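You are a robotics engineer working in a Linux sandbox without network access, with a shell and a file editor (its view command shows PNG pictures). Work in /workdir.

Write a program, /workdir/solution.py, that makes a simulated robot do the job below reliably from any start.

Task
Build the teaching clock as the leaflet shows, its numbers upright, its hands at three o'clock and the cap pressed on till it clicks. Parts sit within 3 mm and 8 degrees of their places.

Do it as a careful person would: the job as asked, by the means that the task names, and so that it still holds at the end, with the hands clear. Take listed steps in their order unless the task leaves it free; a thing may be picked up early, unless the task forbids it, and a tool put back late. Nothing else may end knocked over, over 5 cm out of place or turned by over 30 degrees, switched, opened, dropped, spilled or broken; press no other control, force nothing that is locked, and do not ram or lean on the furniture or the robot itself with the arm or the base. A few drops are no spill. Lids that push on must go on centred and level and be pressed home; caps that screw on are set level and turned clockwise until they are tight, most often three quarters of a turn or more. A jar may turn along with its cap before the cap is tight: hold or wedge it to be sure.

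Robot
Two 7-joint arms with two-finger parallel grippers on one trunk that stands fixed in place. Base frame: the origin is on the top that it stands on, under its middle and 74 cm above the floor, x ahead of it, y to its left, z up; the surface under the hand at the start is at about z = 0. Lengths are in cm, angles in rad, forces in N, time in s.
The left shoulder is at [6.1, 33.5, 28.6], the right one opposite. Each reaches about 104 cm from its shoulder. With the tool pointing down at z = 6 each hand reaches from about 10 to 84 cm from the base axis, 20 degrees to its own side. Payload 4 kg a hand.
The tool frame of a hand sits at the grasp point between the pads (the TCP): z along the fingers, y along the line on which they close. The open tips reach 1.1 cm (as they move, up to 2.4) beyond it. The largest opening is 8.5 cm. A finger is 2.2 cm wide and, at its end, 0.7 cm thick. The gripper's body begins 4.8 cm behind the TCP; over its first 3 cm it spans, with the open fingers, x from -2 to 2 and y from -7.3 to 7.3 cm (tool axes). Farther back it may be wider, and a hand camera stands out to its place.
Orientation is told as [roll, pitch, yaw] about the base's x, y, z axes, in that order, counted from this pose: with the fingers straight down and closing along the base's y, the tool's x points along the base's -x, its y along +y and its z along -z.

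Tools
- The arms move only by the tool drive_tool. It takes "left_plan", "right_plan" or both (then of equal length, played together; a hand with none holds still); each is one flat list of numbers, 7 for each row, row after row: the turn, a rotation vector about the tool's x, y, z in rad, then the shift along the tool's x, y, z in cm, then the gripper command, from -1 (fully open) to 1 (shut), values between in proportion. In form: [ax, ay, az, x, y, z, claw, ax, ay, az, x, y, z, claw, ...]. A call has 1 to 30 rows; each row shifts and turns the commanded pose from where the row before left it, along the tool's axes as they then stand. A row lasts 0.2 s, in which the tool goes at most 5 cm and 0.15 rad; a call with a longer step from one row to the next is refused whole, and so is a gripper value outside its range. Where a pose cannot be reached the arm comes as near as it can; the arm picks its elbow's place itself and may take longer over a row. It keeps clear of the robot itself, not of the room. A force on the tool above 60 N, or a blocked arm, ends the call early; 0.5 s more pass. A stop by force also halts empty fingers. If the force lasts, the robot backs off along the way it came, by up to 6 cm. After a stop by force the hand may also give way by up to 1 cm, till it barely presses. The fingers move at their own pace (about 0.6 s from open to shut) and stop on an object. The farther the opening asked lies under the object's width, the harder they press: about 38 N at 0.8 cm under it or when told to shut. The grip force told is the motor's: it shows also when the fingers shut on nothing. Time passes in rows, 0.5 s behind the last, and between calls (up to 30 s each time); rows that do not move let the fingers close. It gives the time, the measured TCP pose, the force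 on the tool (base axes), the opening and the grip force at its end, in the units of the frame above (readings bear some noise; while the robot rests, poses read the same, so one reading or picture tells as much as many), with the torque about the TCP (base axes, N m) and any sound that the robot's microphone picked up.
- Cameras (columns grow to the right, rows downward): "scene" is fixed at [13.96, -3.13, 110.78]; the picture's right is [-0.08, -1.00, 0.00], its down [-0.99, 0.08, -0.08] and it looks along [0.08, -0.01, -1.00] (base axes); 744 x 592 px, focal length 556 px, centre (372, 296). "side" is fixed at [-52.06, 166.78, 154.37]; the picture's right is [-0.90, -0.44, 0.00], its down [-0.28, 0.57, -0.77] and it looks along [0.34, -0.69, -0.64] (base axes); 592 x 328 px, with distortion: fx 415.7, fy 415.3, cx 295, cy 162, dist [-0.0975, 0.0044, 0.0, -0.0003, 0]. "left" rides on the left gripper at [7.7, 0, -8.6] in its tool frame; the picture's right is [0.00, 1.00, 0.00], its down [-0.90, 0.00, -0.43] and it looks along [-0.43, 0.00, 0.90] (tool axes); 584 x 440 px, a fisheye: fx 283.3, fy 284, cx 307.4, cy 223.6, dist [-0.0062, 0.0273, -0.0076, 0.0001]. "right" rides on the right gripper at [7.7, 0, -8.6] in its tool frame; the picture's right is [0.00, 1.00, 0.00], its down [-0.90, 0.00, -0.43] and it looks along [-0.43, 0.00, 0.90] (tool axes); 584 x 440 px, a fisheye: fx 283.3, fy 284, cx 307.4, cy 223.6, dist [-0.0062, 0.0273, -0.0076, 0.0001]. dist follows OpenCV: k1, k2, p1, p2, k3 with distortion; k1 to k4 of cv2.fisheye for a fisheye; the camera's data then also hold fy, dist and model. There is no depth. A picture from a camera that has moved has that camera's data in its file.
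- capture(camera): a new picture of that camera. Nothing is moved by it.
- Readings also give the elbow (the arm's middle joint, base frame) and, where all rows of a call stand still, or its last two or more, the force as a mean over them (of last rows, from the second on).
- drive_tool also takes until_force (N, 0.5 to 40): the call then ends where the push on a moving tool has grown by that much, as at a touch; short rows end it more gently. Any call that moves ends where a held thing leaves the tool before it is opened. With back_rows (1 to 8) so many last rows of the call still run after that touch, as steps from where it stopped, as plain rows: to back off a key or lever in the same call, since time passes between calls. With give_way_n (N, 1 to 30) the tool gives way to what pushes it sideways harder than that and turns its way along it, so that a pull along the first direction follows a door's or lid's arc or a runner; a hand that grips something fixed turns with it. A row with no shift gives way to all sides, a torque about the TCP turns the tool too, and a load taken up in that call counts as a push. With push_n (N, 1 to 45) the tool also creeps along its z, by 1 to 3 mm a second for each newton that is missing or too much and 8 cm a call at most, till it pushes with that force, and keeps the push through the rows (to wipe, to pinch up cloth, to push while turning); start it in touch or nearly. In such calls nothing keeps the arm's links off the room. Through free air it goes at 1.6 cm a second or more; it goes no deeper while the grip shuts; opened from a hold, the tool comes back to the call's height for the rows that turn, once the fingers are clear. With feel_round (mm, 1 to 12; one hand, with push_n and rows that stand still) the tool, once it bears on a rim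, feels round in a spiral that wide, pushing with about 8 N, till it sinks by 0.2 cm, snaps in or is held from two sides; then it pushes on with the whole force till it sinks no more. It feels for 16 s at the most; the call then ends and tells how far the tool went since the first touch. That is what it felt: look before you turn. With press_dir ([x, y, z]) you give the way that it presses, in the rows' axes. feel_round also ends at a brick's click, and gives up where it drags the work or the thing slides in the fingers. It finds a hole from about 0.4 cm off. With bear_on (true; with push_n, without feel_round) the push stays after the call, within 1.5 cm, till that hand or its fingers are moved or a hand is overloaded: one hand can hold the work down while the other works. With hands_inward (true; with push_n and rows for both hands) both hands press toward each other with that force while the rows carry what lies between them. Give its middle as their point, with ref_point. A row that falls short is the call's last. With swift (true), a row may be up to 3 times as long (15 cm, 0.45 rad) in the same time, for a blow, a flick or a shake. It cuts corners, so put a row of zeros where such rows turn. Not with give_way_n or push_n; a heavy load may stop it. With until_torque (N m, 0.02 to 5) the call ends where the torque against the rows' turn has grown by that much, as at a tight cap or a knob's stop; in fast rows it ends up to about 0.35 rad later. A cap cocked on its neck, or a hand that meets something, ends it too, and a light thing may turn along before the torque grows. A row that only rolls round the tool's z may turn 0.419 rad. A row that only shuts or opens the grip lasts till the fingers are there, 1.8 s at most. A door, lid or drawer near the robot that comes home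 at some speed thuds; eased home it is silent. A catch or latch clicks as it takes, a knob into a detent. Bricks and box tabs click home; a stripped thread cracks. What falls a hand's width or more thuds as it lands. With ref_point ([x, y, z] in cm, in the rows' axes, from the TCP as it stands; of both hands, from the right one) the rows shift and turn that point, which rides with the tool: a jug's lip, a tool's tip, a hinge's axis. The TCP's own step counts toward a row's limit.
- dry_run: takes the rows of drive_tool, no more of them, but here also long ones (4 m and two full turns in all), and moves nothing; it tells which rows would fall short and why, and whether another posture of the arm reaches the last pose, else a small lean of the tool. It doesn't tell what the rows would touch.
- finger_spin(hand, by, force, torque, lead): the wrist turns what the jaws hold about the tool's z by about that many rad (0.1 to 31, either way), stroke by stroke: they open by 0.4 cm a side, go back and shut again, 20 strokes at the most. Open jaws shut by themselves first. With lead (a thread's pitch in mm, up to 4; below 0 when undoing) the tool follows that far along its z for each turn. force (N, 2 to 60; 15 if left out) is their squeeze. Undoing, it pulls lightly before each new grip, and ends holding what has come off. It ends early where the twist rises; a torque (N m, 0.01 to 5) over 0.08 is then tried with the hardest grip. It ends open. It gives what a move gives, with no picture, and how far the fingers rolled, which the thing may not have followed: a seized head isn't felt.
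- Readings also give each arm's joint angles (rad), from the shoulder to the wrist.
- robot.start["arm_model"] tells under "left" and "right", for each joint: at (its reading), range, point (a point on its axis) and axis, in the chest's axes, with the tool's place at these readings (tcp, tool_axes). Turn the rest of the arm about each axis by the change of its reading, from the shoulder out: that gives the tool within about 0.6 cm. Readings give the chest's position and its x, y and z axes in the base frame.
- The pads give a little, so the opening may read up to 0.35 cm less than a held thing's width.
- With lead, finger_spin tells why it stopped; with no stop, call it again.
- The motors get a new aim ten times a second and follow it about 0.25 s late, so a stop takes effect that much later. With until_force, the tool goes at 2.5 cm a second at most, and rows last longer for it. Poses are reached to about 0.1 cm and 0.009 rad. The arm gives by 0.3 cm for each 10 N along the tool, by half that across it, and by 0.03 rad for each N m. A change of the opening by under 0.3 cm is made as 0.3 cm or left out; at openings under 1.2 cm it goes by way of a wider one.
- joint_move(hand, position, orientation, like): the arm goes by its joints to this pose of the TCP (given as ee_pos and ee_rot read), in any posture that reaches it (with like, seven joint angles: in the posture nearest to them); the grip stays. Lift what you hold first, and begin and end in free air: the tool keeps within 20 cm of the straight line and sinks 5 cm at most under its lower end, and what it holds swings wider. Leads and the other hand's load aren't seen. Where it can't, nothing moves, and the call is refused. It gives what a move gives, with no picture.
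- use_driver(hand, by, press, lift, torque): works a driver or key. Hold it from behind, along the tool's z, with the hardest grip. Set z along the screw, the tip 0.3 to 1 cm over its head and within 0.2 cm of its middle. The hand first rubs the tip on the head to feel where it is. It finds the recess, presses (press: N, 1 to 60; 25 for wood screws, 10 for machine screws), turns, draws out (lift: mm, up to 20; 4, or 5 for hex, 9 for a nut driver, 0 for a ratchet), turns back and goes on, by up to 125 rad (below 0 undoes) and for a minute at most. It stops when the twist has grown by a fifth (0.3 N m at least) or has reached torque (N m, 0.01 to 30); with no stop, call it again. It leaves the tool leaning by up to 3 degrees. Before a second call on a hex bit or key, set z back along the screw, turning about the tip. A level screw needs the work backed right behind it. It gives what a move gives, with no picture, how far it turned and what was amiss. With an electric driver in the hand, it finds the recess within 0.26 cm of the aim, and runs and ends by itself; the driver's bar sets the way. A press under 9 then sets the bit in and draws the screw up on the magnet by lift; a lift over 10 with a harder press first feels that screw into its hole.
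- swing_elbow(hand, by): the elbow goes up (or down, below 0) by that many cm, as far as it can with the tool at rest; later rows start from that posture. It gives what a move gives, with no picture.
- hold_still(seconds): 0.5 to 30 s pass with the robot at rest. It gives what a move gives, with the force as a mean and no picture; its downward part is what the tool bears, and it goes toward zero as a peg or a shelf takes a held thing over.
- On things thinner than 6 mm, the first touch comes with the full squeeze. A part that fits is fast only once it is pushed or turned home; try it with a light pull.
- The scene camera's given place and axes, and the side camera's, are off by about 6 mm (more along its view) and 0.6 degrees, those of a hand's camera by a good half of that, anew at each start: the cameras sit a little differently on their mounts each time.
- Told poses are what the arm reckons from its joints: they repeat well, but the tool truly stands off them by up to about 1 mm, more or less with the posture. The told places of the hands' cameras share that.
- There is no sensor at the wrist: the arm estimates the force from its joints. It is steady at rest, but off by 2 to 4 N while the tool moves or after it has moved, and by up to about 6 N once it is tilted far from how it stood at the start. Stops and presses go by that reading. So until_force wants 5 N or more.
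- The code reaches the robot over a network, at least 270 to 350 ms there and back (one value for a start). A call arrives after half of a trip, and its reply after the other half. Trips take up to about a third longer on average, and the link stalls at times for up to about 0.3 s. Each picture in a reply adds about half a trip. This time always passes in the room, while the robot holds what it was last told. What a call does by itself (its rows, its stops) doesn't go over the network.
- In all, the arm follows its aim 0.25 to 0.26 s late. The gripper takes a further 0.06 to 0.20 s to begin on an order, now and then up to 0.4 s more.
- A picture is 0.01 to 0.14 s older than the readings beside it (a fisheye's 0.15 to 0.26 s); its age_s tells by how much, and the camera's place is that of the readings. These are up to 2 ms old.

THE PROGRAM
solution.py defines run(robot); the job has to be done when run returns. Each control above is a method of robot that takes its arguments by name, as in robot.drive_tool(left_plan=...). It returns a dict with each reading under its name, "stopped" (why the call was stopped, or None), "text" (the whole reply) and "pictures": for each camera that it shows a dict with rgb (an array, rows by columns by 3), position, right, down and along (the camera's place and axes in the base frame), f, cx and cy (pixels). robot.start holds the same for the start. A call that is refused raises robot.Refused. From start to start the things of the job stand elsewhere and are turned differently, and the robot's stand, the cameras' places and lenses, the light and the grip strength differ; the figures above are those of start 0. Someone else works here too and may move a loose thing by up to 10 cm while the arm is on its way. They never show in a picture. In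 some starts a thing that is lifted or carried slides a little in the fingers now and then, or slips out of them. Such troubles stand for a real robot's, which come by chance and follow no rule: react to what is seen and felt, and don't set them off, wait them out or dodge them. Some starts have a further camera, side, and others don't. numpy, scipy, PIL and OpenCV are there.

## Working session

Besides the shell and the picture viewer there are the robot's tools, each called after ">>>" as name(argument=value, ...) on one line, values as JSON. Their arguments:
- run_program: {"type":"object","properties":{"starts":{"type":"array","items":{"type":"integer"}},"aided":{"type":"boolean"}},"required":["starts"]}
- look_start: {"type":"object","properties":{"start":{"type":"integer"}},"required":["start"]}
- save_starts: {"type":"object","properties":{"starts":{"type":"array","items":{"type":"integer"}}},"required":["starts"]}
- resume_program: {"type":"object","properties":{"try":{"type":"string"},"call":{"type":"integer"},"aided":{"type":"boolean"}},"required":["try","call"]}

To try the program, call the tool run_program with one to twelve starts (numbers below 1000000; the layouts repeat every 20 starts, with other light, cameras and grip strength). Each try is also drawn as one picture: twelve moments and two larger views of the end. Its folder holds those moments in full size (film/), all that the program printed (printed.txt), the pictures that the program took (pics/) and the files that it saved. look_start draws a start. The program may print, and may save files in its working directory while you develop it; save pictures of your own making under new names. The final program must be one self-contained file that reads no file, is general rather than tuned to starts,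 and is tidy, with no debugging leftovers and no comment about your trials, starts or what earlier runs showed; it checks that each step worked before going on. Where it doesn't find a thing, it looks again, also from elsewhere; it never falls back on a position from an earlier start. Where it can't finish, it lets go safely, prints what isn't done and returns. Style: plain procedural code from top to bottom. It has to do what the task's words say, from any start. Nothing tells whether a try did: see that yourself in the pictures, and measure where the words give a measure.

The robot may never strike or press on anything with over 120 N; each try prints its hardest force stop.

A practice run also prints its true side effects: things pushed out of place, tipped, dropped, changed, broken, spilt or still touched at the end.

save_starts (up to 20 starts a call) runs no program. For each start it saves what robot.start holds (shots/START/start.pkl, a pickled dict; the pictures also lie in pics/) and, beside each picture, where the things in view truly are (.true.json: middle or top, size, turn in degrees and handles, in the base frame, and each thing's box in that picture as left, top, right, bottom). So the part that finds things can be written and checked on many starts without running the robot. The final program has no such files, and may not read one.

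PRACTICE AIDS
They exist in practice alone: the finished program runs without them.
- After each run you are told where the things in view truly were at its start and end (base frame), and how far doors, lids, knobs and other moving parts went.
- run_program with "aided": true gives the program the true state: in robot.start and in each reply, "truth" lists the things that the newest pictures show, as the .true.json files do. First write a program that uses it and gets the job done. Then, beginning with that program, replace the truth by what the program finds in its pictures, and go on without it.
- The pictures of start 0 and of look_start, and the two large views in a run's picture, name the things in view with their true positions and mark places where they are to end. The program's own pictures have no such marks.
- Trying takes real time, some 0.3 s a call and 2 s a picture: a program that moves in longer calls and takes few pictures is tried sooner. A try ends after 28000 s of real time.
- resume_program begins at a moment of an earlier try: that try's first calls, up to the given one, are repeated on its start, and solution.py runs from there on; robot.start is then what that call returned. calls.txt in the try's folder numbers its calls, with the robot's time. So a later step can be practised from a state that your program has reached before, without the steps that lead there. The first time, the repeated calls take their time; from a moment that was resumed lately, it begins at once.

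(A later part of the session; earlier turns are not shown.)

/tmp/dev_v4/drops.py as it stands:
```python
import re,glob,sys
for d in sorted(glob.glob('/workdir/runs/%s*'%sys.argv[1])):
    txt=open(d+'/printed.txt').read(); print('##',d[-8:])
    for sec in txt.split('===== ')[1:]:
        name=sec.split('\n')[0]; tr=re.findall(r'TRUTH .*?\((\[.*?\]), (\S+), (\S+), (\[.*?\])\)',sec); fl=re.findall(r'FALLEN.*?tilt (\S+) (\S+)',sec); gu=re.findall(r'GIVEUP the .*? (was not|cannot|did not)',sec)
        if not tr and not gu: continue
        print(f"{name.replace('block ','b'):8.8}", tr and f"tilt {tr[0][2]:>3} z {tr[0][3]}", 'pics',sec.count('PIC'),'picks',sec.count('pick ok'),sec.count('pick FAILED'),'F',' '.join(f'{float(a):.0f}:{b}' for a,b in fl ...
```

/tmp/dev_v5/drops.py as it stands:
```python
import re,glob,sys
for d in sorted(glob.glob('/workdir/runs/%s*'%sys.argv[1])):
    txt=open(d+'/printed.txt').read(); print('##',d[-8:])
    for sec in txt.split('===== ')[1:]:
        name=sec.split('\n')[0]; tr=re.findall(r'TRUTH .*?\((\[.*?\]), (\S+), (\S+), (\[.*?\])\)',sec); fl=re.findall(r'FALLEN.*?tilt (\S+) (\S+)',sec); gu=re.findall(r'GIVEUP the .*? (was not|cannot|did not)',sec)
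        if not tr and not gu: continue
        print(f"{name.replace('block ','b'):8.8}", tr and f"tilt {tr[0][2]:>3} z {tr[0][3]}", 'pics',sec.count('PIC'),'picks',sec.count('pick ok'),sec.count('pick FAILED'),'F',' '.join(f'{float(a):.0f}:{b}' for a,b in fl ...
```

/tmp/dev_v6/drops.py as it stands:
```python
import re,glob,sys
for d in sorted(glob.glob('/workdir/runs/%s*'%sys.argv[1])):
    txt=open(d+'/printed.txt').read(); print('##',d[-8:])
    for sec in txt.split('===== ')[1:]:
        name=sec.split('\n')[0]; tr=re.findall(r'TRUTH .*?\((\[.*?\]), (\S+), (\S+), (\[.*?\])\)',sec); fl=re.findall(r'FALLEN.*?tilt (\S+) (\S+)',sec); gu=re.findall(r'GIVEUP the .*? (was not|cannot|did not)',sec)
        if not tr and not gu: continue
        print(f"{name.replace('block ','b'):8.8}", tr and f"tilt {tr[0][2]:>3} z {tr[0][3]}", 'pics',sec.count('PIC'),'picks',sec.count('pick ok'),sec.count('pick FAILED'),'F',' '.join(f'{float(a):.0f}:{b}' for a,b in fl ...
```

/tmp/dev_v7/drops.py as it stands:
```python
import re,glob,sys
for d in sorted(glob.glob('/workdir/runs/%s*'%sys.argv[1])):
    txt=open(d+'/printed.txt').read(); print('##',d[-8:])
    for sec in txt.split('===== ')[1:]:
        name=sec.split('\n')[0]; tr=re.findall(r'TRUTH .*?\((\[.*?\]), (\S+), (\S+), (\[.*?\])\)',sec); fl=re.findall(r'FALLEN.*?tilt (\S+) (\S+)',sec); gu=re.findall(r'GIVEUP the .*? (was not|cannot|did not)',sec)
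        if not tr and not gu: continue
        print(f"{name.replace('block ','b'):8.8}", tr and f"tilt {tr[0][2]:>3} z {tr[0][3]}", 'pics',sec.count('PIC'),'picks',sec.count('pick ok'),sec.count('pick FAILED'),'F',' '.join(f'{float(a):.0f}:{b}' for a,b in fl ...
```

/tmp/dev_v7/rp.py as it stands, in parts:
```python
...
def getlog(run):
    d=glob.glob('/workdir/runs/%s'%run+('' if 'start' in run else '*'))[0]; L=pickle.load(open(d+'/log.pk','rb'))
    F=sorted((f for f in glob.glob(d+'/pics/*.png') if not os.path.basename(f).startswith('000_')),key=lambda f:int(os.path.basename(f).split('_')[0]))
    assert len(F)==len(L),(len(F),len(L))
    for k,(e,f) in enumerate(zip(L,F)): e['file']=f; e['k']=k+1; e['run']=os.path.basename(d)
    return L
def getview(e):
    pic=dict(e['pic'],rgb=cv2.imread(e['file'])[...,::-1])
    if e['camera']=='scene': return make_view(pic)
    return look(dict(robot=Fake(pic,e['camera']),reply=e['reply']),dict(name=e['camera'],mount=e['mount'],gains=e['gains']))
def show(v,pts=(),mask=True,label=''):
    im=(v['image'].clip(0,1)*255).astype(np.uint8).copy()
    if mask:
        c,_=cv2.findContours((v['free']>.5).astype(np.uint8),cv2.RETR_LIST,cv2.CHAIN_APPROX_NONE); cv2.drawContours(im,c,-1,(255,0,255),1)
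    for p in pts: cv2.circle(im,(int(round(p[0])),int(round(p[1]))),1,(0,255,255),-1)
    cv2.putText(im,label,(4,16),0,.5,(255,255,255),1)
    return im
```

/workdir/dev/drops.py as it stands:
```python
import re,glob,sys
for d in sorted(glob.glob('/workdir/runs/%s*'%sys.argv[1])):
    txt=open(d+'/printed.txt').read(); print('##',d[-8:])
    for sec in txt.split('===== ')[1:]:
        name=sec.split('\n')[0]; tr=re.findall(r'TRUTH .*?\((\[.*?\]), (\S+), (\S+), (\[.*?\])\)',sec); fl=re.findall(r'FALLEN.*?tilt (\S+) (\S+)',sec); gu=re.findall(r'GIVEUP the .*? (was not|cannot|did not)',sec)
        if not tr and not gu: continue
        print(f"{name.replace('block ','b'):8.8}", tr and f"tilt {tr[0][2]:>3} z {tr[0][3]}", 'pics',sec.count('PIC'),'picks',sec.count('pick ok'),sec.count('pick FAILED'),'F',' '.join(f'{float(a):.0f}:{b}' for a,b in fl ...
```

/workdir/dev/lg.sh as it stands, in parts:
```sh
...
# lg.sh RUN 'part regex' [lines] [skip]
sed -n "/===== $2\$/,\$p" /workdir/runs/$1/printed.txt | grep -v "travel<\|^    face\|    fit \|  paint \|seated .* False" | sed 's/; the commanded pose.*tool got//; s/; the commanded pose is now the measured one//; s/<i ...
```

```bash
cd /workdir; cp -r dev /tmp/dev_v8; python3 dev/drops.py 021 | awk '/##/ || $0 ~ /\[.(did|was|can)/ || /picks ([5-9]|[1-9][0-9])/' | cut -c1-120; sed -n "/===== minute hand\$/,/GIVEUP/p" runs/021_start9/printed.txt | grep -E "REST|TRUTH|FALLEN|plan |pick (ok|FA)|DROP|insert (T|F)|saw minute hand \[|=====|GIVEUP" | sed 's/  */ /g' | cut -c1-150 | head -24
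```

```text
## _start10
## _start15
b8       tilt 180 z [0.4, 2.8] pics 17 picks 5 0 F 178:0.93 178:0.92 90:0.83 
## 1_start3
## 1_start7
b3       tilt  95 z [0.8, 5.2] pics 41 picks 11 0 F 95:0.74 90:0.81 90:0.85 
cap      [] pics 51 picks 1 0 F 150:0.0 65:0.24 90:0.0 ['was not']
## 1_start9
minute h tilt 180 z [0.0, 1.0] pics 51 picks 1 12 F 1:0.81 5:0.84 177:0.77 ['did not']
===== minute hand
 plan minute hand [ 30.87 -22.95 0.4 0. 0. 92.94] 88 [('r', 1, -0.0, 0, -1.23, 1.4), ('r', 1, 0.15, 0, -1.18, 1.4)]
 saw minute hand [ 30.99 -22.89 0.4 0. 0. 92.96] {}
 pick ok
 DROP minute hand 15 19 [23.82 4.98 6.53 -0.02 0.11 19.68]
 TRUTH minute hand ([30.1, -1.0, 0.5], 138.0, 180, [0.0, 1.0])
 saw minute hand [28.24 -2.85 0.4 0. 0. 48.51] {'minute hand': '[28.24 -2.85 0.4 48.51]'}
 plan minute hand [28.24 -2.85 0.4 0. 0. 48.51] 24 [('r', 6, 0.15, 0, 1.03, 1.4), ('l', 6, 0.15, 0, 1.23, 1.4)]
 saw minute hand [28.12 -3.24 0.4 0. 0. 48.29] {'minute hand': '[28.12 -3.24 0.4 48.29]'}
 pick FAILED
 FALLEN minute hand [28.31 -3.03 -0.06 0.79 0.54 48.19] tilt 1.0 0.81
 plan minute hand [28.31 -3.03 -0.06 0.79 0.54 48.19] 0 []
 REST minute hand [28.31 -3.03 -0.06 0.79 0.54 48.19] None None
 plan minute hand [28.31 -3.03 -0.06 0.79 0.54 48.19] 24 [('r', 7, 0.15, 0, 1.28, 1.4), ('l', 6, 0.15, 0, 1.36, 1.4)]
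 pick FAILED
 FALLEN minute hand [28.27 -2.99 -0.15 4.36 2.49 48.25] tilt 5.0 0.84
 plan minute hand [28.27 -2.99 -0.15 4.36 2.49 48.25] 0 []
 REST minute hand [28.27 -2.99 -0.15 4.36 2.49 48.25] None None
 plan minute hand [28.27 -2.99 -0.15 4.36 2.49 48.25] 24 [('l', 6, 0.15, 0, 1.96, 1.4), ('l', 6, 0.3, 0, 2.53, 1.4)]
 pick FAILED
 FALLEN minute hand [ 28.33 -3.06 0.92 -162.15 -72.58 2.05] tilt 177.0 0.77
 plan minute hand [28.29 -3.04 -0.08 2.41 1.36 48.22] 0 []
 REST minute hand [28.29 -3.04 -0.08 2.41 1.36 48.22] None None
 plan minute hand [28.29 -3.04 -0.08 2.41 1.36 48.22] 24 [('r', 6, 0.15, 0, 2.35, 0.6), ('l', 7, -0.0, 0, 2.4, 1.4)]
```

```bash
cd /workdir; sed -n "/===== minute hand\$/,/GIVEUP/p" runs/021_start9/printed.txt | grep -E " pick<|set_gap<pick" | grep drive | sed 's/; the commanded pose.*tool got//; s/<install//g; s/the force on the tool changed by as much as was asked/FORCE/; s/stopped in row [0-9]* ([a-z]* hand)://; s/  */ /g' | cut -c1-120 | sed -n 3,9p;  sed -n "/===== cap\$/,/GIVEUP/p" runs/021_start7/printed.txt | grep -E "REST|FALLEN|plan |pick (ok|FA)|DROP|insert (T|F)|paint|=====|GIVEUP|lower_in" | sed 's/  */ /g' | cut -c1-130 | head -12; cat > /tmp/t37.py <<'E'
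exec(open('/workdir/dev/rp.py').read())
ims=[]
L=getlog('021_start9'); e=[e for e in L if e['part']=='minute hand' and e.get('fallen')][0]
ims.append(show(getview(L[e['k']-4]),mask=False))
L=getlog('021_start7'); e=[e for e in L if e['part']=='cap' and 'locate' in e['who']][0]
ims.append(show(getview(e),mask=False))
cv2.imwrite('/tmp/o.png',np.hstack(ims)[...,::-1])
E
python3 /tmp/t37.py
```

```text
 #574 t1192 drive r pick<put_in [26.25 -5.25 3.78] F [-1.8 0.4 2.8] gap 3.07 0.0 FORCE 
 #575 t1193 drive r pick<put_in [26.26 -5.27 3.88] F [-1.9 -0.4 0.3] gap 3.07 0.0 
 #576 t1195 drive r pick<put_in [26.34 -5.32 7.4 ] F [-0.3 -0.2 -0.8] gap 3.07 0.0 
 #596 t1236 drive r pick<put_in [26.2 -5.49 3.76] F [-1.1 -2. 2.1] gap 3.12 0.0 FORCE 
 #597 t1236 drive r pick<put_in [26.19 -5.51 3.86] F [ 0.6 -2.6 -0.9] gap 3.12 0.0 
 #598 t1238 drive r pick<put_in [26.21 -5.5 6.83] F [-1.1 -0.1 1.7] gap 3.12 0.1 
 #624 t1310 drive l pick<put_in [26.78 -5.32 3.9 ] F [-0.2 0.9 3.4] gap 3.17 0.0 FORCE 
===== cap
 plan cap [ 36.08 -14.28 0.4 0. 0. 0. ] 315 [('r', 16, 0.15, 0, -1.43, 1.31), ('r', 18, 0.15, 0, -1.36, 1.22)]
 pick ok
 DROP cap 10 14 [26.84 6.97 6.58 -0.08 0.02 0.01]
 paint cap []
 FALLEN cap [ 27.35 5.63 6.75 -140.67 -54.35 8.95] tilt 150.0 0.0
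 paint cap [[25.5, -61.6], [32.5, -71.6], [35.5, -58.6]]
 FALLEN cap [ 29.09 -62.64 4.48 -21.54 -84.49 -134.09] tilt 65.0 0.24
 FALLEN cap [ 35.41 -69.15 7.28 -65.54 -90.07 105.21] tilt 90.0 0.0
 paint cap []
 paint cap []
 paint cap []
```

View /tmp/o.png

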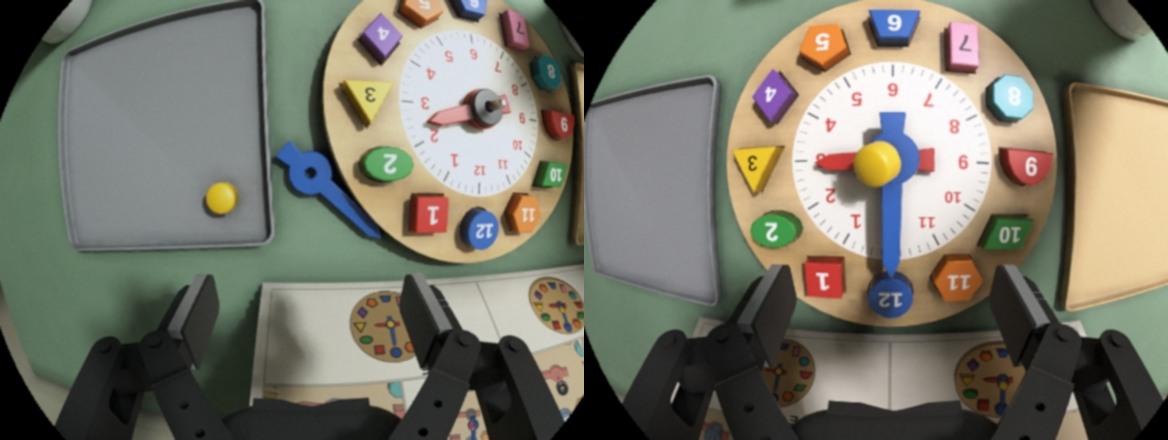

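```bash
cd /workdir; wc -l dev/*.py; cat dev/build.sh
```

```text
    36 dev/base.py
    29 dev/bias.py
    53 dev/calib0.py
    21 dev/cam.py
    28 dev/data.py
    44 dev/drop.py
     7 dev/drops.py
     9 dev/ed.py
    43 dev/glyph.py
    16 dev/glyph2.py
    10 dev/gt.py
    79 dev/hooks.py
     9 dev/ins.py
    23 dev/kin.py
    24 dev/kin2.py
     8 dev/mont.py
    24 dev/rp.py
   207 dev/s1_kit.py
   479 dev/s2_vision.py
   454 dev/s3_arm.py
   532 dev/s4_job.py
     7 dev/shapes.py
    19 dev/tv.py
  2161 total
#!/bin/sh
cd /workdir/dev
cat s1_kit.py s2_vision.py s3_arm.py s4_job.py > ../solution.py
[ "$1" = final ] || cat hooks.py $1 >> ../solution.py
python3 -m py_compile ../solution.py && wc -l ../solution.py; rm -rf ../__pycache__
```

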